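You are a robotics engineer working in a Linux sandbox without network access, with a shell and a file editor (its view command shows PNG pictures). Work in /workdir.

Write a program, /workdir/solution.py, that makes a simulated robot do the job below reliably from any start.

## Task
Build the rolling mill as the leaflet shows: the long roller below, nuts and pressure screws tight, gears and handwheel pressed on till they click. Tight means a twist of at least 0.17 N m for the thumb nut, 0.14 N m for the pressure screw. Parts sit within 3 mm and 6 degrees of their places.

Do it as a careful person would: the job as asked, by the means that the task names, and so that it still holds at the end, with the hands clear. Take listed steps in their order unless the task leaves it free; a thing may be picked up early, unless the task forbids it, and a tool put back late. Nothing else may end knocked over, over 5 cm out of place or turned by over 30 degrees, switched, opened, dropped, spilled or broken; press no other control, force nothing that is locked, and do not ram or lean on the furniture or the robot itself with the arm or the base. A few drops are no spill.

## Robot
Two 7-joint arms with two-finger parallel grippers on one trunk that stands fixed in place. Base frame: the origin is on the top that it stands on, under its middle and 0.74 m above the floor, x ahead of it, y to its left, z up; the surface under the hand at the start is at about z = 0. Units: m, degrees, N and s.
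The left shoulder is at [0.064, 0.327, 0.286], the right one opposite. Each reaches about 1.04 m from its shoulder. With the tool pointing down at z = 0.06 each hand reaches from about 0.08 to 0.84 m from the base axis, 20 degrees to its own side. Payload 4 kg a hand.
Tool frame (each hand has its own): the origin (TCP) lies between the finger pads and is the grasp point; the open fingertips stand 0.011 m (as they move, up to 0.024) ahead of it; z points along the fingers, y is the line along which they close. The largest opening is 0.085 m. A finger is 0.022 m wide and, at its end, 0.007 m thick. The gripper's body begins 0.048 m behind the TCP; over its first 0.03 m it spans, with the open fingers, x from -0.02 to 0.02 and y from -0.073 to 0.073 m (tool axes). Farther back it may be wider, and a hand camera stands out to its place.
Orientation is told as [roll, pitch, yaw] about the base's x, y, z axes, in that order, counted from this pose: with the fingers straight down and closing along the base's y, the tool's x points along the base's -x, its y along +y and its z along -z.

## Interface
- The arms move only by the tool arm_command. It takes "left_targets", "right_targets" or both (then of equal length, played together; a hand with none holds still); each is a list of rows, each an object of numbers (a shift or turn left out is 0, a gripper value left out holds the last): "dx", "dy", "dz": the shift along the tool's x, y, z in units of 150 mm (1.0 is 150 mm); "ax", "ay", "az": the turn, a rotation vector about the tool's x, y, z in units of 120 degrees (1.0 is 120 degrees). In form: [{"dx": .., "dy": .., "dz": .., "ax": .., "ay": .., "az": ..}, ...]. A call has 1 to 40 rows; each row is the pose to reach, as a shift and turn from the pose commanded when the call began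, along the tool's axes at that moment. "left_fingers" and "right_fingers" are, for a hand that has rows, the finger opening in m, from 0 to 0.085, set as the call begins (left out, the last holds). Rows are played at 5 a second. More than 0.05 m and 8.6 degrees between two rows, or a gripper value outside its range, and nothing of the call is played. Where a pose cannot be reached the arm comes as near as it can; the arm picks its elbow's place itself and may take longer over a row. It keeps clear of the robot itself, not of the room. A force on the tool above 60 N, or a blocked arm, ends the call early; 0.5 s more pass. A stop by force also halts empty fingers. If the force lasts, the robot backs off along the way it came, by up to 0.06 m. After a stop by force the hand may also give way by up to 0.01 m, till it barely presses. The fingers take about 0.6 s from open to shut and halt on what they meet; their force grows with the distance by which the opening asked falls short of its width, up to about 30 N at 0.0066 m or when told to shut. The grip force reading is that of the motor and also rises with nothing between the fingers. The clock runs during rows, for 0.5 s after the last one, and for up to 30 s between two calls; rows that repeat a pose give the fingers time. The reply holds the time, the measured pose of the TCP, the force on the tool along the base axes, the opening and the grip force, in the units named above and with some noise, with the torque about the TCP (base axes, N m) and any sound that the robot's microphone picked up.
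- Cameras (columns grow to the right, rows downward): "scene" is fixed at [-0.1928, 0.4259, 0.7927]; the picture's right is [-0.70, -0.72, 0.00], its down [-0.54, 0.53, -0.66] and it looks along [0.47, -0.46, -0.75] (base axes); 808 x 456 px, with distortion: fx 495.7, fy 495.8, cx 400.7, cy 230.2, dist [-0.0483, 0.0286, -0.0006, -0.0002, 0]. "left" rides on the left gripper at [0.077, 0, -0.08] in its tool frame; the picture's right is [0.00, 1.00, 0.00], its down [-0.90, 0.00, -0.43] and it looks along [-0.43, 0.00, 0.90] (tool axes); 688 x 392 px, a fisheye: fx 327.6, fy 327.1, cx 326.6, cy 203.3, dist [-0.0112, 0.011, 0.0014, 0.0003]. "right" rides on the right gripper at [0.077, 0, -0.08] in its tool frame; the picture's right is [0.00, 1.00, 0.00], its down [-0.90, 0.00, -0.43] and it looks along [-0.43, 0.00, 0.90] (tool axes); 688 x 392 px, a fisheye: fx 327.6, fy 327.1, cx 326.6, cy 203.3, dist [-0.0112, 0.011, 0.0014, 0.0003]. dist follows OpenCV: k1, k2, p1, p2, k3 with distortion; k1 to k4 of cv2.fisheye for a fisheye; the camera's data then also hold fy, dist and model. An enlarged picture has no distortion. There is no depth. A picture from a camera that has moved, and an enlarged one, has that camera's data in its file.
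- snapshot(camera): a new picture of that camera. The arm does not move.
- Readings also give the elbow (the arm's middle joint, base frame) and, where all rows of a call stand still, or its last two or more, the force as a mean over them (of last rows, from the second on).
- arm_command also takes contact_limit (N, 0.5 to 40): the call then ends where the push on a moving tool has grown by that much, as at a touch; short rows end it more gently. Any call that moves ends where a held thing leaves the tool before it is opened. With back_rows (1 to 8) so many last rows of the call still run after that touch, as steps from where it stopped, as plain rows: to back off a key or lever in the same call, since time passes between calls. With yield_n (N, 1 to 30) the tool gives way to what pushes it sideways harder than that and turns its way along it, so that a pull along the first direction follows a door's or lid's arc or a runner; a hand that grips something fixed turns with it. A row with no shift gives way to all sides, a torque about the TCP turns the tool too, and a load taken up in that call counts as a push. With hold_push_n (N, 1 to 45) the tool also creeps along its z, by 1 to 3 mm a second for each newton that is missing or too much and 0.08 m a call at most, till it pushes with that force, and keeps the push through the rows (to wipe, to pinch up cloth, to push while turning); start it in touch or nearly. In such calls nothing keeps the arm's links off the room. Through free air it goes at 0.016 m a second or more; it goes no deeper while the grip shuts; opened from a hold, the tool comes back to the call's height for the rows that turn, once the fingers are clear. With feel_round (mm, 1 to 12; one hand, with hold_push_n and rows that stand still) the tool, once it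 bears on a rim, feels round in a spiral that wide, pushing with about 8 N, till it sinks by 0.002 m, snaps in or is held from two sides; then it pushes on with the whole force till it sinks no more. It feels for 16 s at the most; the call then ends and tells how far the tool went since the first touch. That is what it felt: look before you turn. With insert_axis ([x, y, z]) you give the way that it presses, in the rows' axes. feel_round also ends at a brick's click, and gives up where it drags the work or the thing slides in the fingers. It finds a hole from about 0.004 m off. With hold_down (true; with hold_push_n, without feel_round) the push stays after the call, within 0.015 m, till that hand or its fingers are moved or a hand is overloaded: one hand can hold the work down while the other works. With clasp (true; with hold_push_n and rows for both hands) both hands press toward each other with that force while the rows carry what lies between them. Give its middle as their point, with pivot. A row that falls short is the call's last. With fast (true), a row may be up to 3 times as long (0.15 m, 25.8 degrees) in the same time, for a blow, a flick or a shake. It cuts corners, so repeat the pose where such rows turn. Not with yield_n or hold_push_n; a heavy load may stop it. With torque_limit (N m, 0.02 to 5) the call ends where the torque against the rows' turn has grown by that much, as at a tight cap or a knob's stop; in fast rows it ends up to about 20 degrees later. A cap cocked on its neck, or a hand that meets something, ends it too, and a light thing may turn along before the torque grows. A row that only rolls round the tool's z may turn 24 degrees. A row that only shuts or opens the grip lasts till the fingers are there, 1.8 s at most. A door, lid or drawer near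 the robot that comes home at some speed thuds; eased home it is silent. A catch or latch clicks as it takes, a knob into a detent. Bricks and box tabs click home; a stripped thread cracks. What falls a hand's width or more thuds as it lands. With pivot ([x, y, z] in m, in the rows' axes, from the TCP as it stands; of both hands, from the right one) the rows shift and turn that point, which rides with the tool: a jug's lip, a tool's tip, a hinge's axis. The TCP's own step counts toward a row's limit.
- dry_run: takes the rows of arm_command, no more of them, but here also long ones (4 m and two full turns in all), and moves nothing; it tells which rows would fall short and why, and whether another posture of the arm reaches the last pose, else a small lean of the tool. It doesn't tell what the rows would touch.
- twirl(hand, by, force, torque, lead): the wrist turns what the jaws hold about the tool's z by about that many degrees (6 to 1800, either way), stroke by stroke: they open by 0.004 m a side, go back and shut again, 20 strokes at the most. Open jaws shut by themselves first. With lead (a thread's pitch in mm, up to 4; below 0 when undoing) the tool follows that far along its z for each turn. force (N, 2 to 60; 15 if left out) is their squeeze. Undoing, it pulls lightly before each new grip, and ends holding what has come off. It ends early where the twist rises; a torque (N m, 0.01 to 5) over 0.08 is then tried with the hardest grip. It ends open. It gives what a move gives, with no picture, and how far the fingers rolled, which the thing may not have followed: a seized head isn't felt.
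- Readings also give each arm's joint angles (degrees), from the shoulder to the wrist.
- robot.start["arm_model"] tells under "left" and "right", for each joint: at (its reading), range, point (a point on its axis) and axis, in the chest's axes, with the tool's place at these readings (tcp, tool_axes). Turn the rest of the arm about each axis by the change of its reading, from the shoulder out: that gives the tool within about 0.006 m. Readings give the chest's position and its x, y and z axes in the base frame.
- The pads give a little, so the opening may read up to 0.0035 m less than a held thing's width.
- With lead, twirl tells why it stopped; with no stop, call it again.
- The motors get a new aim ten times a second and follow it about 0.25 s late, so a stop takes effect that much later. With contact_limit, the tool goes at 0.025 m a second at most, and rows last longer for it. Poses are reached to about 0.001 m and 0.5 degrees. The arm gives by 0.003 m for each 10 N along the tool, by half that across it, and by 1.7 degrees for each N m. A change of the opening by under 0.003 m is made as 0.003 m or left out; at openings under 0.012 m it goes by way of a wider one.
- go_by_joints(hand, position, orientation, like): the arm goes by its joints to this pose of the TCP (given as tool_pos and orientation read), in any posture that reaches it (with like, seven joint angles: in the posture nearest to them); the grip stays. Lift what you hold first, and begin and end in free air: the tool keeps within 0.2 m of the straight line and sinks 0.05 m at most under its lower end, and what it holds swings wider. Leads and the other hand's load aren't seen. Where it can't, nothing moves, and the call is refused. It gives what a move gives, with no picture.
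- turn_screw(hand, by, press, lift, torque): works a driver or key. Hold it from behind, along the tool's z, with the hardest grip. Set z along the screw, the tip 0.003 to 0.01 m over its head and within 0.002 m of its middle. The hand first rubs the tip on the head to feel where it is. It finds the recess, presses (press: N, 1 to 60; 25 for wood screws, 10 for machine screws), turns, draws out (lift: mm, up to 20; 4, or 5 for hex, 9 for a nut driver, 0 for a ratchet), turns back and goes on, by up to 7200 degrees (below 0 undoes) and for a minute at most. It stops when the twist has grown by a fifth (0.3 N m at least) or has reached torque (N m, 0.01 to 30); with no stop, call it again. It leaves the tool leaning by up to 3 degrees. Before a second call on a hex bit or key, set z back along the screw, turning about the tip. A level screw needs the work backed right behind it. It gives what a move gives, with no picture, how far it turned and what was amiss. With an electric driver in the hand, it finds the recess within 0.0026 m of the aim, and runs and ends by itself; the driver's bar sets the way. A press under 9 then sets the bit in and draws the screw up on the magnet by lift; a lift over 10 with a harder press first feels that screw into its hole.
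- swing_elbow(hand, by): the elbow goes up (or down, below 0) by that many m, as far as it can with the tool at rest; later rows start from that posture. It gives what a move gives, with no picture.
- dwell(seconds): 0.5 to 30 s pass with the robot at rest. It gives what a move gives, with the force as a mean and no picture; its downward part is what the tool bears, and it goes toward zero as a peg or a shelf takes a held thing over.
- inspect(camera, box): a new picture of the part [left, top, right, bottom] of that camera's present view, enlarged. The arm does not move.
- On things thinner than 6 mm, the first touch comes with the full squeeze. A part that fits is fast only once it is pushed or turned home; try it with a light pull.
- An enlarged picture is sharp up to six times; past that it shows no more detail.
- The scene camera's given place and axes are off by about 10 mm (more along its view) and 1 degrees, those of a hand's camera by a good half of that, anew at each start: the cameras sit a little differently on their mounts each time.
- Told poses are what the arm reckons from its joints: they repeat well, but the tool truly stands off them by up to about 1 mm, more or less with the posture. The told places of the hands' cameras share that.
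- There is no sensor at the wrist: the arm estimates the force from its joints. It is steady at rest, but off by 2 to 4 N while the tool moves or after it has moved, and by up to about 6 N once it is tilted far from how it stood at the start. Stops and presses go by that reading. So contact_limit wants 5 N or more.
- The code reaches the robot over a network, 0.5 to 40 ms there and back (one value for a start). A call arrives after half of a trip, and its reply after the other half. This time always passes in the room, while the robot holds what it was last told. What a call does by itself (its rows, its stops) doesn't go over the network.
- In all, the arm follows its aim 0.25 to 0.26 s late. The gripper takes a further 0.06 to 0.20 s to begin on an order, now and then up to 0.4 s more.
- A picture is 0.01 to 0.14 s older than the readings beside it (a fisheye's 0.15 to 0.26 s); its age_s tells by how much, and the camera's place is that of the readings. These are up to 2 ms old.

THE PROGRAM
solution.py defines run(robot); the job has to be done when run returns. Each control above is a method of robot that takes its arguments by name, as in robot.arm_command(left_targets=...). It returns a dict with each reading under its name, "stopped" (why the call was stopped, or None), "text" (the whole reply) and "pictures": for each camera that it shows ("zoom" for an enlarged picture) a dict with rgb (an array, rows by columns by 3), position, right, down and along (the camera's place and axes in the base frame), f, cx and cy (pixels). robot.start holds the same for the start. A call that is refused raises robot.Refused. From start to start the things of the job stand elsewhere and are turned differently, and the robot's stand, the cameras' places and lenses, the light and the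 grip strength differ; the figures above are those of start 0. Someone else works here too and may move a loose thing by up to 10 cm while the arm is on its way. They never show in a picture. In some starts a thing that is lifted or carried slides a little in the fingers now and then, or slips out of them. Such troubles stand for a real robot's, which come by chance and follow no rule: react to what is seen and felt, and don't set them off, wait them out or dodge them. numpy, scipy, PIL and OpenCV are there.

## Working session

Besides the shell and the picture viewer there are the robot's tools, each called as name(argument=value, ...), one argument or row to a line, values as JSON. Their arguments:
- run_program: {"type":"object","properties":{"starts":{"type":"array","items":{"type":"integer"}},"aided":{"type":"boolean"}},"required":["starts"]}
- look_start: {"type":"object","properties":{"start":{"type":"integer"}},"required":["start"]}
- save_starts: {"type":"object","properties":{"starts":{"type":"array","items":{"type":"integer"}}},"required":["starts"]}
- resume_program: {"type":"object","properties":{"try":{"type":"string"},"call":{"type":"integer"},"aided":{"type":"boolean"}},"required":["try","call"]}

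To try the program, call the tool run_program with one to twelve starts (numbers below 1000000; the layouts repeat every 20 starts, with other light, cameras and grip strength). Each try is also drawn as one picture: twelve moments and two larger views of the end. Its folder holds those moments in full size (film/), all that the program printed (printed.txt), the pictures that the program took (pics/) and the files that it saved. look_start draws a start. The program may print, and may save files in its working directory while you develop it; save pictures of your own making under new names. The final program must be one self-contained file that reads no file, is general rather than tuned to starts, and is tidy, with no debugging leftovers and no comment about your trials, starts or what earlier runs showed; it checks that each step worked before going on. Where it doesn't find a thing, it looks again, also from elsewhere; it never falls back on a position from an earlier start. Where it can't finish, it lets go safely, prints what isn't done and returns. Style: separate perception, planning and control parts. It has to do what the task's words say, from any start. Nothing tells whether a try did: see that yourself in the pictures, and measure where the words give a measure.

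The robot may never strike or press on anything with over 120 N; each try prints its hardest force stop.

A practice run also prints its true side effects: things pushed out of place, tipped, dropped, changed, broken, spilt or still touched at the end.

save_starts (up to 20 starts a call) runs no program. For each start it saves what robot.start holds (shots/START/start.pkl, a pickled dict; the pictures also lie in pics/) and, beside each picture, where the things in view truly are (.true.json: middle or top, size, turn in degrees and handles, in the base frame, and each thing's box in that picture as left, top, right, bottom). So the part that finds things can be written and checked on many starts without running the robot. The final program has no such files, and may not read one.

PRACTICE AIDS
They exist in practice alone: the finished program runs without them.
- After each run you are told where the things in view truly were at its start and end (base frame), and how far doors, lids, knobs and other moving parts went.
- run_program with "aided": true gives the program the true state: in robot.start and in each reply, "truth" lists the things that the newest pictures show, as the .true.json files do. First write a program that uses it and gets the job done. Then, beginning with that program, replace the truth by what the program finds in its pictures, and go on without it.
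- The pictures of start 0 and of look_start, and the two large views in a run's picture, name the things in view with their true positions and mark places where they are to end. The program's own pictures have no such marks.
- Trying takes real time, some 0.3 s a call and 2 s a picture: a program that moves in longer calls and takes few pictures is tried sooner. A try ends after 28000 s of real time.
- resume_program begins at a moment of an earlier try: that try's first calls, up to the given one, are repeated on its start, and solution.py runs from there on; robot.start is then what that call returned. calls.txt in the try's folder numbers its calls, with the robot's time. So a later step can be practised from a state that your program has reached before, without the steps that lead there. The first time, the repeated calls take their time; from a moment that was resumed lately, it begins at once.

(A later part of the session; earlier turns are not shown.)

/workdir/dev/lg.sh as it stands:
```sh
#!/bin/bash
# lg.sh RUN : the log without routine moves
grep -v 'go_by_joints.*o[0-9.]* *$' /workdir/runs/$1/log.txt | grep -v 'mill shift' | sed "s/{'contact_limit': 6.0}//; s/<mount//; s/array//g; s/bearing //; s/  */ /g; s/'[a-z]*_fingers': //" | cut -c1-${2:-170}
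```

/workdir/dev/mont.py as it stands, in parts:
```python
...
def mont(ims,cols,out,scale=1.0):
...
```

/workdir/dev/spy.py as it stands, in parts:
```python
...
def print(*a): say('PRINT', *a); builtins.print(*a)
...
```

```bash
cd /workdir && dev/lg.sh 019_start4 330 | sed -n '/CHECKPOINT 13 /,$p' | grep -v '<take' | grep -v '^ File\|^ [~^]' | head -70
```

```text
CHECKPOINT 13 call 665
PLAN brass gear 3s -> brass gear c3.7 w30 lean 11/14 drop 0 from [ -79. -174. 28.] grip [-8.5 0. 20.05]
 #666 2072s R set_opening<release<open_for {0.0375} at [-77.46 21.12 252.77] F[ 1. 0. -0.] o37.6 
followed brass gear 2 ('0.72', ([ 0.1 , -0.71, 1.01]), ([-3.22, 0.01, -1.79]))
PRINT Trying again, as the right arm has no free way.
 #678 2106s R ease<recover at [ -79.64 -162.29 54.28] F[ 1. -1. 2.] o29.3 STOP stopped in row 21 (right hand): the force on the tool changed by as much as was asked; the commanded pose now lies on the row's line, as far along as the tool got 
 #679 2107s R ease<recover at [ -79.64 -162.38 54.28] F[ 2. -0. 1.] o29.3 STOP stopped in row 3 (right hand): the force on the tool changed by as much as was asked; the commanded pose now lies on the row's line, as far along as the tool got 
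 #680 2108s R set_opening<release<let_go {0.0375} at [ -79.64 -162.38 54.28] F[ 2. -1. 1.] o37.6 
 #681 2111s R ease<back_out<recover at [ -80.69 -161.93 110.98] F[ 0. 0. -2.] o37.6 
followed black gear 3 ('0.78', ([ 1.66, -0.21, -0.82]), ([-0.44, -0. , -0.02]))
followed handwheel 3 ('0.69', ([ 1.14, -0.14, 0.74]), ([ 0.14, -0. , -0.04]))
found 3s 3 views; of {'brass gear': 1} [('brass g', [-79.0, -189.0, 24.0], 31, 0.65)]
PLAN brass gear 5s -> brass gear c5.4 w30 lean 43/14 drop 0 from [ -79. -189. 25.] grip [ 8.5 0. 20.05]
 #691 2136s R set_opening<release<open_for {0.0375} at [ -6.03 -146.24 247.13] F[ 2. -2. -1.] o37.6 
followed brass gear 2 ('0.66', ([-0.11, -1.82, -0.89]), ([-4.38, -1.91, -0.97]))
PRINT Trying again, as the right arm has no free way.
 #705 2178s R ease<recover at [ -78.63 -181.12 45.49] F[0. 2. 3.] o30.0 
 #706 2179s R set_opening<release<let_go {0.0375} at [ -78.63 -181.22 45.39] F[0. 2. 3.] o37.6 
 #707 2182s R ease<back_out<recover at [ -79.06 -181.17 110.18] F[1. 2. 1.] o37.6 
followed black gear 3 ('0.79', ([ 0.14, 0.06, -1.16]), ([0.31, 0. , 0.1 ]))
followed handwheel 3 ('0.68', ([ 0.11, -0.08, 0.38]), ([ 0.25, -0. , -0.11]))
found 3s 3 views; of {'brass gear': 1} [('brass g', [-78.0, -188.0, 25.0], 34, 0.65)]
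PLAN brass gear 6s -> brass gear c5.7 w30 lean 28/29 drop 0 from [ -78. -188. 25.] grip [-8.5 0. 20.05]
 #718 2215s L set_opening<release<open_for {0.0375} at [328.96 278.38 603.06] F[ 1. -5. -0.] o38.0 
followed brass gear 2 ('0.48', ([-0.93, 0.43, -1.26]), ([2.44, 3.83, 2.42]))
in hand brass gear share 0.50 change [-0.23 0.5 -0.41] [-0. -1.07 -0. ]
 #734 2242s L ease<put at [ 0.66 -112. 72.26] F[ 2. -1. -1.] o30.4 
in hand brass gear share 0.51 change [0.11 0.13 0.2 ] [ 0.01 -0.5 0.02]
 #737 2245s L ease<press_on<put at [ -0.33 -103.41 73.36] F[ 0. -4. -1.] o30.4 
 #738 2248s L press<press_on<put {'hold_push_n': 12, 'feel_round': 2} at [ -0.81 -76.62 73.94] F[ 2. -3. -1.] o29.6 STOP stopped in row 5 (left hand): it sank and bears again, or is held from two sides; the commanded pose is now the measured one the left tool went since the first touch: [-0.0005, 0.0249, 0.0006]
 #739 2266s L press<press_on<put {'hold_push_n': 20, 'feel_round': 2} at [ -0.11 -75.53 73.95] F[-1. -9. -1.] o29.6 the left tool went since the first touch: [0.0008, 0.0009, 0.0002]
 #740 2282s L press<press_on<put {'hold_push_n': 30, 'feel_round': 2} at [ 0.09 -74.63 74.54] F[ 0. -10. -3.] o29.6 the left tool went since the first touch: [0.0001, 0.0007, 0.0002]
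 #741 2299s L press<press_on<put {'hold_push_n': 40, 'feel_round': 2} at [ -0.3 -74.53 74.74] F[ 2. -8. -3.] o29.6 the left tool went since the first touch: [-0.0004, 0.0001, 0.0002]
 #742 2301s L set_opening<release<let_go {0.0375} at [ -0.21 -74.83 74.44] F[ 2. -1. -0.] o37.6 
 #743 2304s L ease<back_out<put at [ 0.85 -125.89 71.87] F[ 2. -2. -0.] o37.6 
followed brass gear 2 ('0.56', ([ 0.33, -7.55, 2.22]), ([-0.46, -0. , -1.97]))
CHECKPOINT 14 call 750
PLAN black gear 4s -> black gear c4.8 w30 lean 14/14 drop 0 from [ -79. -230. 27.] grip [-8.5 0. 20.05]
 #751 2321s L set_opening<release<open_for {0.0375} at [-18.29 -35.5 201.16] F[ 2. 1. -0.] o37.6 
followed black gear 2 ('0.72', ([-0.61, 0.94, 0.56]), ([ 1. , 0.01, -0.43]))
in hand black gear share 0.54 change [ 0.16 -0.15 0.57] [-0. 0.87 -0.01]
 #767 2352s L ease<put at [ 0.26 -90.72 107.27] F[ 1. -0. -0.] o29.6 
in hand black gear share 0.56 change [0.14 0.19 0.49] [ 0. -1.18 0. ]
 #770 2355s L ease<press_on<put at [ 0.47 -80.93 107.96] F[ 3. 0. -1.] o29.6 
 #771 2373s L press<press_on<put {'hold_push_n': 12, 'feel_round': 2} at [ 0.18 -72.43 108.76] F[ 0. -9. -3.] o29.6 the left tool went since the first touch: [0.0, 0.0004, 0.0004]
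 #772 2390s L press<press_on<put {'hold_push_n': 20, 'feel_round': 2} at [ 0.78 -72.34 109.46] F[ -0. -10. -3.] o29.6 the left tool went since the first touch: [0.0007, 0.0003, 0.0006]
 #773 2406s L press<press_on<put {'hold_push_n': 30, 'feel_round': 2} at [ 0.48 -71.83 110.36] F[ 3. -9. -6.] o29.3 the left tool went since the first touch: [-0.0006, 0.0003, 0.0009]
 #774 2423s L press<press_on<put {'hold_push_n': 40, 'feel_round': 2} at [ -0.41 -71.83 107.86] F[ 3. -7. 2.] o29.3 the left tool went since the first touch: [-0.0006, -0.0001, -0.0025]
 #775 2425s L set_opening<release<let_go {0.0375} at [ -0.41 -72.03 107.86] F[ 2. 0. -1.] o37.6 
 #776 2427s L ease<back_out<put at [ -0.06 -103.72 103.67] F[2. 0. 0.] o37.2 
PRINT Trying again, as the left hand does not come free.
 #777 2428s L set_opening<release<recover {0.0375} at [ 0.04 -103.52 103.97] F[2. 0. 0.] o37.2 
 #778 2430s L ease<back_out<recover at [ 0.64 -109.52 109.38] F[ 2. -0. -1.] o37.6 
found 1s 3 views; of {'black gear': 1} []
followed handwheel 4 ('0.60', ([0.36, 1.84, 1.1 ]), ([-0.2 , 0. , 0.06]))
found 8s 16 views; of {'black gear': 1} [('black g', [-13.0, -56.0, 13.0], 61, 0.68)]
PLAN black gear 1s None
Traceback (most recent call last):
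<run_path>.Trouble: there is no way to bring a black gear
```

```bash
cd /workdir && grep -B4 -A1 'PRINT' runs/019_start12/log.txt | sed "s/{'contact_limit': 6.0}//; s/<mount//; s/array//g; s/bearing //; s/  */ /g; s/'[a-z]*_fingers': //" | cut -c1-190; grep 'PLAN\|found' runs/019_start12/log.txt | cut -c1-150; tail -22 runs/019_start12/log.txt | grep -v '^ *[~^]\|File' | cut -c1-150
```

```text
 #114 235s R ease<take at [-70.4 102.15 62.8 ] F[-1. -2. 1.] o30.2 
 #115 238s R ease<take at [-69.78 102.06 40.6 ] F[-2. -1. 1.] o30.2 
 #116 239s R set_opening<grip<take {0.0138} at [-69.78 102.26 41. ] F[-2. -1. 1.] o22.7 
 #117 242s R ease<back_out<take at [-70.52 101.94 89.5 ] F[ 0. -1. -0.] o13.3 STOP stopped in row 10 (right hand): the held thing left the tool; the commanded pose is now the measured one 
PRINT Trying again, as the part has slipped from the fingers.
 #118 243s R set_opening<release<recover {0.0303} at [-70.32 102.14 89.7 ] F[-0. -1. -1.] o30.2 
--
found 1s 3 views; of {'short block': 1} [('short b', [-70.0, 102.0, 19.0], 0, 0.85)]
PLAN lower block 1s -> lower bearing block c5.8 w22 lean 14/14 drop 10 from [-70. 102. 19.] grip [ 0. 0. 24.04]
 #129 262s R set_opening<release<open_for {0.0303} at [-24.79 124.23 254.91] F[-1. -2. -1.] o30.2 
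 #130 268s R go_by_joints<travel<look_from at [-34.42 66.52 115.39] F[-10. 19. 10.] o29.2 
PRINT Trying again, as the right arm was stopped on its way.
 #131 269s R set_opening<release<recover {0.0303} at [-34.42 66.32 115.29] F[-9. 19. 10.] o29.5 
--
 #196 404s L set_opening<release<open_for {0.0303} at [-51.03 22.21 186.81] F[ 2. 1. -0.] o30.2 
 #197 419s L go_by_joints<travel<look_from at [ 42.21 224.1 130.37] F[-0. -1. 1.] o30.2 
 #200 429s L go_by_joints<travel<take at [ 9.38 217.53 99.94] F[ 0. 1. -2.] o30.2 
followed tall block 2 None
PRINT Trying again, as the tall block is not where it was.
 #203 432s L set_opening<release<recover {0.0303} at [ 9.38 217.43 99.84] F[-0. 1. -2.] o30.2 
--
 #281 583s R ease<take at [-68.91 227.41 76.47] F[-0. -1. 1.] o30.2 
 #282 586s R ease<take at [-69.09 227.82 54.28] F[0. 0. 1.] o30.2 
 #283 588s R set_opening<grip<take {0.0138} at [-69.19 228.02 54.68] F[0. 1. 1.] o22.7 
 #284 589s R ease<back_out<take at [-69.61 228.01 77.77] F[-1. -1. -0.] o13.7 STOP stopped in row 5 (right hand): the held thing left the tool; the commanded pose is now the measured one 
PRINT Trying again, as the part has slipped from the fingers.
 #285 591s R set_opening<release<recover {0.0303} at [-69.61 228.01 77.77] F[-0. -1. 0.] o30.2 
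--
 #548 1293s R set_opening<grip<take {0.0154} at [-156.51 98.32 31.46] F[-0. -4. -0.] o24.5 
 #549 1296s R ease<back_out<take at [-155.45 98.22 82.87] F[-0. -2. -1.] o24.5 
 #550 1296s R go_by_joints<travel<bring at [-155.57 98.62 109.97] F[ 0. -3. 1.] o24.5 
 #551 1297s R go_by_joints<travel<bring at [-155.37 98.42 110.17] F[ 0. -3. 0.] o15.5 STOP stopped (right hand): the held thing left the tool; the commanded pose is now the measured one 
PRINT Trying again, as the part has slipped from the fingers.
 #552 1299s R set_opening<release<recover {0.0319} at [-155.37 98.42 110.07] F[ 0. -3. 1.] o31.7 
--
 #569 1324s R ease<take at [-176.55 93.99 52.75] F[-2. -1. 2.] o31.7 
 #570 1327s R ease<take at [-176.43 94.2 30.85] F[ 0. -0. 1.] o31.7 
 #571 1329s R set_opening<grip<take {0.0154} at [-176.43 94.2 30.85] F[ 0. -0. 1.] o24.5 
 #572 1332s R ease<back_out<take at [-176.38 94.18 84.65] F[-1. -2. 1.] o15.5 STOP stopped in row 11 (right hand): the held thing left the tool; the commanded pose is now the measured one 
PRINT Trying again, as the part has slipped from the fingers.
 #573 1333s R set_opening<release<recover {0.0319} at [-176.38 94.18 84.65] F[-1. -1. 1.] o31.7 
--
 #591 1364s R ease<take at [-175.45 93.39 52.25] F[-2. -0. 1.] o31.7 
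 #592 1366s R ease<take at [-175.53 93.41 29.86] F[-0. 1. -1.] o31.7 
 #593 1367s R set_opening<grip<take {0.0154} at [-175.83 93.4 29.55] F[2. 0. 1.] o24.8 
 #594 1370s R ease<back_out<take at [-178.35 93.3 85.79] F[-1. 0. -0.] o24.8 
PRINT Trying again, as the right arm has no free way.
 #595 1371s R go_by_joints<travel<bring at [-178.55 93.3 85.39] F[-1. -1. -0.] o24.8 
found 25s 16 views; of {'short bearing block': 4, 'tall bearing block': 2, 'thumb nut': 2, 'pressure screw': 2} [('tall be', [-158.0, 161.0, 15.0], 0,
PLAN lower bearing block 1s -> lower bearing block c3.7 w22 lean 0/0 drop 5 from [-70. 102.  19.] grip [ 0.    0.   21.54]
found 1s 3 views; of {'short bearing block': 1} [('short b', [-70.0, 102.0, 19.0], 0, 0.85)]
PLAN lower bearing block 1s -> lower bearing block c5.8 w22 lean 14/14 drop 10 from [-70. 102.  19.] grip [ 0.    0.   24.04]
PLAN lower bearing block 1s -> lower bearing block c6.7 w22 lean 0/0 drop 5 from [-70. 102.  19.] grip [ 0.    0.   21.54]
PLAN lower bearing block 1s -> lower bearing block c9.9 w22 lean 14/15 drop 10 from [ 11. 269.  19.] grip [-0.    0.   24.04]
PLAN long roller 1s -> free place c2.3 w22 lean 14/15 drop 1 from [  6. 214.  27.] grip [ 0.    0.   18.04]
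found 2s 3 views; of {'tall bearing block': 1} [('tall be', [-69.0, 228.0, 27.0], 1, 0.92)]
PLAN long roller 0s -> long roller c2.4 w30 lean 0/0 drop 0.5 from [ 56. 220.  27.] grip [ 0.    0.   15.55]
PLAN middle bearing block 2s -> middle bearing block c3.1 w22 lean 0/0 drop 0.5 from [-158.  162.   15.] grip [ 0.    0.   26.54]
PLAN middle bearing block 1s -> middle bearing block c4.3 w22 lean 0/0 drop 0.5 from [-69. 228.  27.] grip [ 0.    0.   26.54]
found 1s 3 views; of {'tall bearing block': 1} [('tall be', [-67.0, 227.0, 28.0], 0, 0.89)]
PLAN middle bearing block 1s -> middle bearing block c4.3 w22 lean 0/0 drop 0.5 from [-67. 227.  27.] grip [ 0.    0.   26.54]
PLAN short roller 0s -> short roller c1.4 w30 lean 0/0 drop 0.5 from [  75. -200.   27.] grip [ 0.    0.   15.55]
PLAN upper bearing block 1s -> upper bearing block c6.9 w22 lean 14/14 drop 9.5 from [-33. 270.  19.] grip [ 0.    0.   24.04]
PLAN upper bearing block 1s -> free place c5.7 w22 lean 29/29 drop 1 from [-95. 270.  19.] grip [ 0.    0.   24.04]
PLAN upper bearing block 1s -> upper bearing block c8.1 w22 lean 15/14 drop 9.5 from [-60. 260.  19.] grip [ 0.    0.   24.04]
PLAN top bridge 0s -> top bridge c1.0 w29 lean 0/0 drop 0.5 from [  -2. -200.   19.] grip [-0.   0.  23.6]
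PLAN thumb nut 1s -> free place c1.7 w24 lean 0/0 drop 1 from [-147.   87.    0.] grip [ 6.    0.   29.96]
PLAN thumb nut 0s -> thumb nut c0.8 w24 lean 0/0 drop 0 from [-180.  100.    0.] grip [-0.    0.   29.96]
PLAN thumb nut 2s -> free place c0.5 w24 lean 0/0 drop 1 from [-144.  -19.   12.] grip [10.    0.   19.96]
PLAN thumb nut 2s -> free place c8.3 w24 lean 45/45 drop 1 from [-182.   99.   12.] grip [ 7.07  0.   29.03]
found 1s 3 views; of {'thumb nut': 1} [('thumb n', [-177.0, 94.0, 0.0], 1, 0.77)]
PLAN thumb nut 0s -> thumb nut c0.8 w24 lean 0/0 drop 0 from [-176.   94.    0.] grip [-0.    0.   29.96]
found 1s 3 views; of {'thumb nut': 1} [('thumb n', [-174.0, 94.0, 0.0], 8, 0.8)]
PLAN thumb nut 0s -> thumb nut c0.8 w24 lean 7/0 drop 0 from [-174.   94.    1.] grip [-0.    0.   29.96]
    if self.slide(goal, step, contact_limit=TOUCH) or gap_between(before, self.pose)[0] < 2:
    return self.follow([blend(start, goal, (k + 1) / count) for k in range(count)], **options)
    return not any(self.command([self.as_told(pose) for pose in batch], **options)["stopped"] for batch in batches)
    return not any(self.command([self.as_told(pose) for pose in batch], **options)["stopped"] for batch in batches)
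    return self.move("arm_command", None if "hold_push_n" in options else poses[-1],
                     **{f"{self.side}_targets": rows}, **options)
    raise Trouble("the part has slipped from the fingers")
<run_path>.Trouble: the part has slipped from the fingers
```

```bash
cd /workdir/runs/019_start4; ls v05[3-9]* v06[7-9]* v07[2-7]* | tr '\n' ' '; python - <<'E'
import cv2,numpy as np,sys,glob
sys.path.insert(0,'/workdir/dev'); from mont import mont
def g(p): return sorted(glob.glob(p))
fs=g('v055[3-5]_hand.jpg')[:1]+g('v057*_follow*')[:2]+g('v058[5-7]_hand.jpg')[:1]+g('v073[5-7]_hand.jpg')[:1]+g('v076[8-9]_hand.jpg')[:1]
print(fs)
mont([(255*(cv2.imread(f)[120:570,120:570]/255.)**.7).astype(np.uint8) for f in fs],3,'/tmp/a.png')
E
```

```text
v0533_follow0.jpg v0533_follow1.jpg v0542_follow0.jpg v0542_follow1.jpg v0551_hand.jpg v0554_hand.jpg v0566_follow0.jpg v0566_follow1.jpg v0573_follow0.jpg v0573_follow1.jpg v0583_hand.jpg v0586_hand.jpg v0599_follow0.jpg v0599_follow1.jpg v0672_follow0.jpg v0672_follow1.jpg v0699_follow0.jpg v0699_follow1.jpg v0725_follow0.jpg v0725_follow1.jpg v0733_hand.jpg v0736_hand.jpg v0750_follow0.jpg v0750_follow1.jpg v0758_follow0.jpg v0758_follow1.jpg v0766_hand.jpg v0769_hand.jpg ['v0554_hand.jpg', 'v0573_follow0.jpg', 'v0573_follow1.jpg', 'v0586_hand.jpg', 'v0736_hand.jpg', 'v0769_hand.jpg']
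```

View /tmp/a.png

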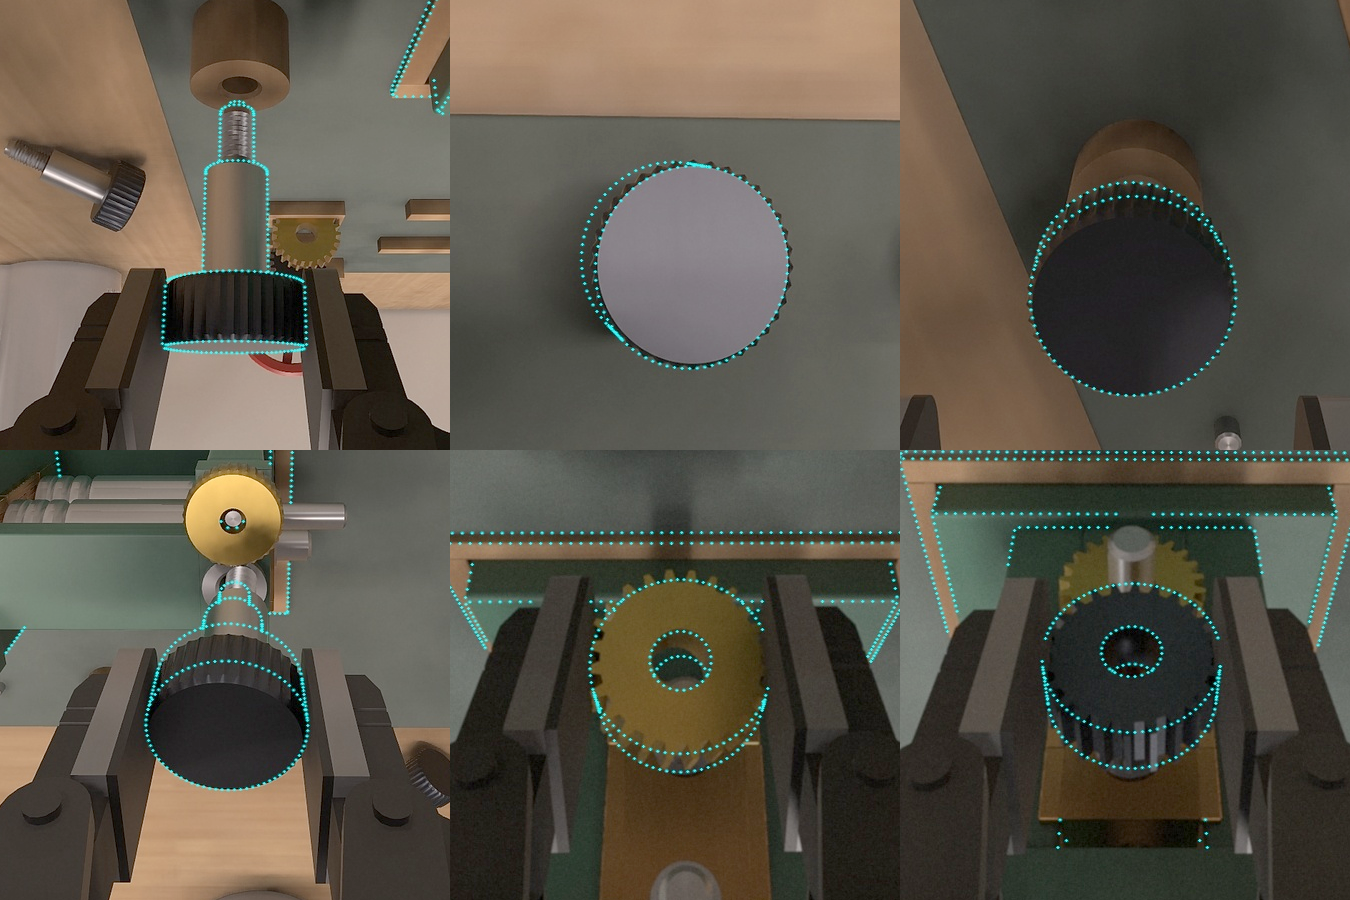

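```bash
cd /workdir; wc -l src/*.py dev/*.py; ls runs | tail -8; cat src/a_geometry.py
```

```text
   262 src/a_geometry.py
   378 src/b_models.py
   247 src/c_perception.py
   263 src/d_recognition.py
    83 src/e_planning.py
   231 src/f_grasping.py
   165 src/g_control.py
   244 src/h_job.py
     7 dev/build.py
    13 dev/cal1.py
    17 dev/e1.py
    18 dev/e2.py
    27 dev/e3.py
    16 dev/e4.py
     4 dev/ed.py
    47 dev/kin0.py
    75 dev/lib0.py
    12 dev/m1.py
    15 dev/m10.py
    26 dev/m2.py
     7 dev/m3.py
    24 dev/m4.py
    21 dev/m5.py
    21 dev/m6.py
    20 dev/m7.py
    17 dev/m8.py
    22 dev/m9.py
    72 dev/meas.py
    15 dev/mkgt.py
    12 dev/mont.py
    29 dev/off.py
    85 dev/spy.py
    32 dev/st.py
     7 dev/t1.py
     6 dev/t2.py
    24 dev/t3.py
    18 dev/t4.py
    11 dev/t5.py
    13 dev/t6.py
    21 dev/t7.py
    20 dev/t8.py
     9 dev/t9.py
    12 dev/u1.py
     5 dev/u2.py
     8 dev/u3.py
    45 dev/x1.py
    25 dev/x2.py
     5 dev/x3.py
    20 dev/x4.py
  2776 total
015_start0
015_start12
015_start4
016_start12
017_start0
018_start0
019_start12
019_start4
"""Builds the rolling mill of the leaflet with a two-armed robot.

Lengths are in millimetres and angles in degrees; only the Hand class speaks the robot's
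units. A pose is a 4 x 4 matrix. The file has five parts: geometry, models, perception,
planning and control.
"""
import itertools
from collections import Counter
from dataclasses import dataclass
from functools import cached_property, lru_cache

import cv2
import numpy as np
from scipy.optimize import least_squares
from scipy.spatial.transform import Rotation

# ======================================================================================
# Geometry
# ======================================================================================

X, Y, Z = np.eye(3)


def unit(vector):
    return vector / np.maximum(np.linalg.norm(vector, axis=-1, keepdims=True), 1e-9)


def pose_of(rotation=np.eye(3), place=(0, 0, 0)):
    pose = np.eye(4)
    pose[:3, :3], pose[:3, 3] = rotation, place
    return pose


def shift(x=0.0, y=0.0, z=0.0):
    return pose_of(place=(x, y, z))


def turn(axis, degrees):
    return pose_of(cv2.Rodrigues(unit(axis) * np.radians(degrees))[0])


def twist(step):
    """The pose for a shift and a rotation vector, six numbers in all."""
    return pose_of(cv2.Rodrigues(np.radians(step[3:6]))[0], step[:3])


def rotation_vector(rotation):
    return Rotation.from_matrix(rotation).as_rotvec(degrees=True)


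def inverse(pose):
    return pose_of(pose[:3, :3].T, -pose[:3, :3].T @ pose[:3, 3])


def apply(pose, points):
    return points @ pose[:3, :3].T + pose[:3, 3]


def moved(pose, by):
    """The pose, shifted along the base axes."""
    return shift(*by) @ pose


def gap_between(a, b):
    """How far apart two poses are: (millimetres, degrees)."""
    cosine = (np.trace(a[:3, :3].T @ b[:3, :3]) - 1) / 2
    return np.linalg.norm(a[:3, 3] - b[:3, 3]), np.degrees(np.arccos(np.clip(cosine, -1, 1)))


def angle_between(a, b):
    return np.degrees(np.arccos(np.clip(unit(a) @ unit(b), -1, 1)))


def turn_onto(a, b):
    """The least turn that brings direction a onto direction b."""
    axis = np.cross(a, b)
    if np.linalg.norm(axis) < 1e-6:
        axis = np.cross(a, np.eye(3)[np.argmin(np.abs(a))])
    return turn(axis, angle_between(a, b))


def slanted(heading, slant):
    """The direction that is turned from straight down towards the heading by so much."""
    return apply(turn(Z, heading) @ turn(Y, -slant), -Z)


def blend(a, b, share):
    rotation = twist(np.r_[0, 0, 0, share * rotation_vector(a[:3, :3].T @ b[:3, :3])])
    return pose_of((a @ rotation)[:3, :3], a[:3, 3] + share * (b[:3, 3] - a[:3, 3]))


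def spaced(low, high, step):
    """Middles of equal pieces of a stretch, none longer than step."""
    count = max(1, int(np.ceil(abs(high - low) / step)))
    return low + (high - low) * (np.arange(count) + 0.5) / count


def line_samples(start, end, step):
    """Points on a line, with its direction and a direction across it."""
    start, end = np.asarray(start, float), np.asarray(end, float)
    length = np.linalg.norm(end - start)
    along = (end - start) / length
    points = start + spaced(0, length, step)[:, None] * along
    across = np.eye(3)[np.argmin(np.abs(along))]
    return np.stack(np.broadcast_arrays(points, along, across), axis=1)


class Box:
    def __init__(self, xs, ys, zs):
        self.low, self.high = np.sort(np.array([xs, ys, zs], float), axis=1).T

    def distance(self, points):
        x, y, z = (np.abs(points[..., k] - (self.low[k] + self.high[k]) / 2)
                   - (self.high[k] - self.low[k]) / 2 for k in range(3))
        outside = np.sqrt(np.maximum(x, 0) ** 2 + np.maximum(y, 0) ** 2 + np.maximum(z, 0) ** 2)
        return outside + np.minimum(np.maximum(np.maximum(x, y), z), 0)

    def corners(self):
        return np.array(list(itertools.product(*zip(self.low, self.high))))

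    def creases(self, step):
        pairs = itertools.combinations(self.corners(), 2)
        return np.concatenate([line_samples(a, b, step) for a, b in pairs if np.sum(a != b) == 1])

    def limbs(self, eye, step):
        return np.zeros((0, 3, 3))

    def skin(self, step):
        ticks = [np.linspace(a, b, 1 + int(np.ceil((b - a) / step))) for a, b in zip(self.low, self.high)]
        points = np.stack(np.meshgrid(*ticks), axis=-1).reshape(-1, 3)
        return points[self.distance(points) > -1e-6]


class Rod:
    """A cylinder or cone along one of the axes, from span[0] to span[1]."""

    def __init__(self, span, radius, end_radius=None, at=(0, 0), axis=2):
        self.span, self.radii = np.array(span, float), np.array([radius, end_radius or radius], float)
        self.axis, self.others = axis, [k for k in range(3) if k != axis]
        self.origin = np.zeros(3)
        self.origin[self.others] = at
        reach = np.full(3, self.radii.max())
        self.low, self.high = self.origin - reach, self.origin + reach
        self.low[axis], self.high[axis] = self.span

    def distance(self, points):
        height = points[..., self.axis]
        a, b = (points[..., k] - self.origin[k] for k in self.others)
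        share = np.clip((height - self.span[0]) / (self.span[1] - self.span[0]), 0, 1)
        side = np.sqrt(a * a + b * b) - self.radii[0] - share * (self.radii[1] - self.radii[0])
        end = np.maximum(self.span[0] - height, height - self.span[1])
        outside = np.sqrt(np.maximum(side, 0) ** 2 + np.maximum(end, 0) ** 2)
        return outside + np.minimum(np.maximum(side, end), 0)

    def _ring(self, height, radius, angles):
        axis, (u, v) = np.eye(3)[self.axis], np.eye(3)[self.others]
        outward = np.cos(angles)[:, None] * u + np.sin(angles)[:, None] * v
        points = self.origin + height * axis + radius * outward
        return np.stack([points, np.cross(axis, outward), outward], axis=1)

    def corners(self):
        angles = spaced(0, 2 * np.pi, np.pi / 8)
        return np.concatenate([self._ring(h, r, angles)[:, 0] for h, r in zip(self.span, self.radii)])

    def creases(self, step):
        return np.concatenate([self._ring(h, r, spaced(0, 2 * np.pi, step / r))
                               for h, r in zip(self.span, self.radii)])

    def limbs(self, eye, step):
        """The two lines along which the side is seen edge-on."""
        a, b = (eye - self.origin)[self.others]
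        slope = (self.radii[1] - self.radii[0]) / (self.span[1] - self.span[0])
        cosine = (self.radii[0] + slope * (eye[self.axis] - self.span[0])) / max(np.hypot(a, b), 1e-6)
        if abs(cosine) > 0.5:
            return np.zeros((0, 3, 3))
        angles = np.arctan2(b, a) + np.array([-1, 1]) * np.arccos(cosine)
        starts, ends = (self._ring(h, r, angles)[:, 0] for h, r in zip(self.span, self.radii))
        return np.concatenate([line_samples(start, end, step) for start, end in zip(starts, ends)])

    def skin(self, step):
        shares = np.linspace(0, 1, 1 + int(np.ceil(np.ptp(self.span) / step)))
        rings = [(np.interp(s, (0, 1), self.span), np.interp(s, (0, 1), self.radii)) for s in shares]
        rings += [(h, r) for h, full in zip(self.span, self.radii) for r in np.arange(full - step, 0.1, -step)]
        return np.concatenate([self._ring(h, r, spaced(0, 2 * np.pi, min(step / r, 1)))[:, 0] for h, r in rings])


class Shape:
    """Boxes and rods joined together, less some hollows; lines are further visible edges."""

    def __init__(self, solids, hollows=(), lines=(), step=1.5):
        self.solids, self.hollows, self.lines, self.step = list(solids), list(hollows), lines, step
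        self.low = np.min([solid.low for solid in self.solids], axis=0)
        self.high = np.max([solid.high for solid in self.solids], axis=0)
        self.bounds = Box(*zip(self.low, self.high))

    def distance(self, points):
        """Signed distance from the surface, below zero inside."""
        result = self.solids[0].distance(points)
        for solid in self.solids[1:]:
            result = np.minimum(result, solid.distance(points))
        for hollow in self.hollows:
            result = np.maximum(result, -hollow.distance(points))
        return result

    @cached_property
    def corners(self):
        return np.concatenate([solid.corners() for solid in self.solids])

    @cached_property
    def radius(self):
        return np.linalg.norm(self.corners, axis=1).max()

    @lru_cache(maxsize=None)
    def skin(self, step):
        """Points on the outer surface."""
        points = np.concatenate([solid.skin(step) for solid in self.solids])
        return points[np.abs(self.distance(points)) < 1e-3]

    @cached_property
    def core(self):
        """Points that lie well inside."""
        points = np.stack(np.meshgrid(*map(spaced, self.low, self.high, (2, 2, 2))), axis=-1).reshape(-1, 3)
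        return points[self.distance(points) < -2]

    @cached_property
    def creases(self):
        """Samples (point, direction, direction across) of the edges at which the surface bends."""
        samples = np.concatenate([piece.creases(self.step) for piece in self.solids + self.hollows]
                                 + [line_samples(a, b, self.step) for a, b in self.lines])
        angles = spaced(0, 2 * np.pi, np.pi / 6)[:, None, None]
        around = np.cos(angles) * samples[:, 2] + np.sin(angles) * np.cross(samples[:, 1], samples[:, 2])
        inside = np.sum(self.distance(samples[:, 0] + 0.2 * around) < 0, axis=0)
        samples = samples[inside % 6 != 0]
        return samples[np.unique(np.round(samples[:, 0], 1), axis=0, return_index=True)[1]]

    def hides(self, points, eye, depth=0.1):
        """Which of the points can't be seen from the eye because the shape is in the way."""
        rays = unit(eye - points)
        safe = np.where(np.abs(rays) < 1e-6, 1e-6, rays)
        walls = (np.array([self.low, self.high])[:, None] - points) / safe
        travel, end = np.maximum(walls.min(axis=0).max(axis=1), 0.6), walls.max(axis=0).min(axis=1)
        end = np.minimum(end, np.linalg.norm(eye - points, axis=1))
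        hidden = np.zeros(len(points), bool)
        live = np.flatnonzero(travel < end)
        ahead = np.arange(6)[:, None]
        stride = 0.7
        while len(live):
            distances = self.distance(points[live] + (travel[live] + stride * ahead)[..., None] * rays[live])
            hidden[live] = distances.min(axis=0) < -depth
            travel[live] += 5 * stride + np.maximum(distances[-1], stride)
            live = live[~hidden[live] & (travel[live] < end[live])]
            stride = 2.0
        return hidden

    def edges_seen_from(self, eye):
        """Points and directions of the edges and outlines that show from the eye."""
        limbs = np.concatenate([solid.limbs(eye, self.step) for solid in self.solids])
        samples = np.concatenate([self.creases, limbs[np.abs(self.distance(limbs[:, 0])) < 0.05]])
        slanted = np.abs(np.sum(unit(eye - samples[:, 0]) * samples[:, 1], axis=1)) < 0.97
        samples = samples[slanted]
        samples = samples[~self.hides(samples[:, 0], eye)]
        return samples[:, 0], samples[:, 1]
```

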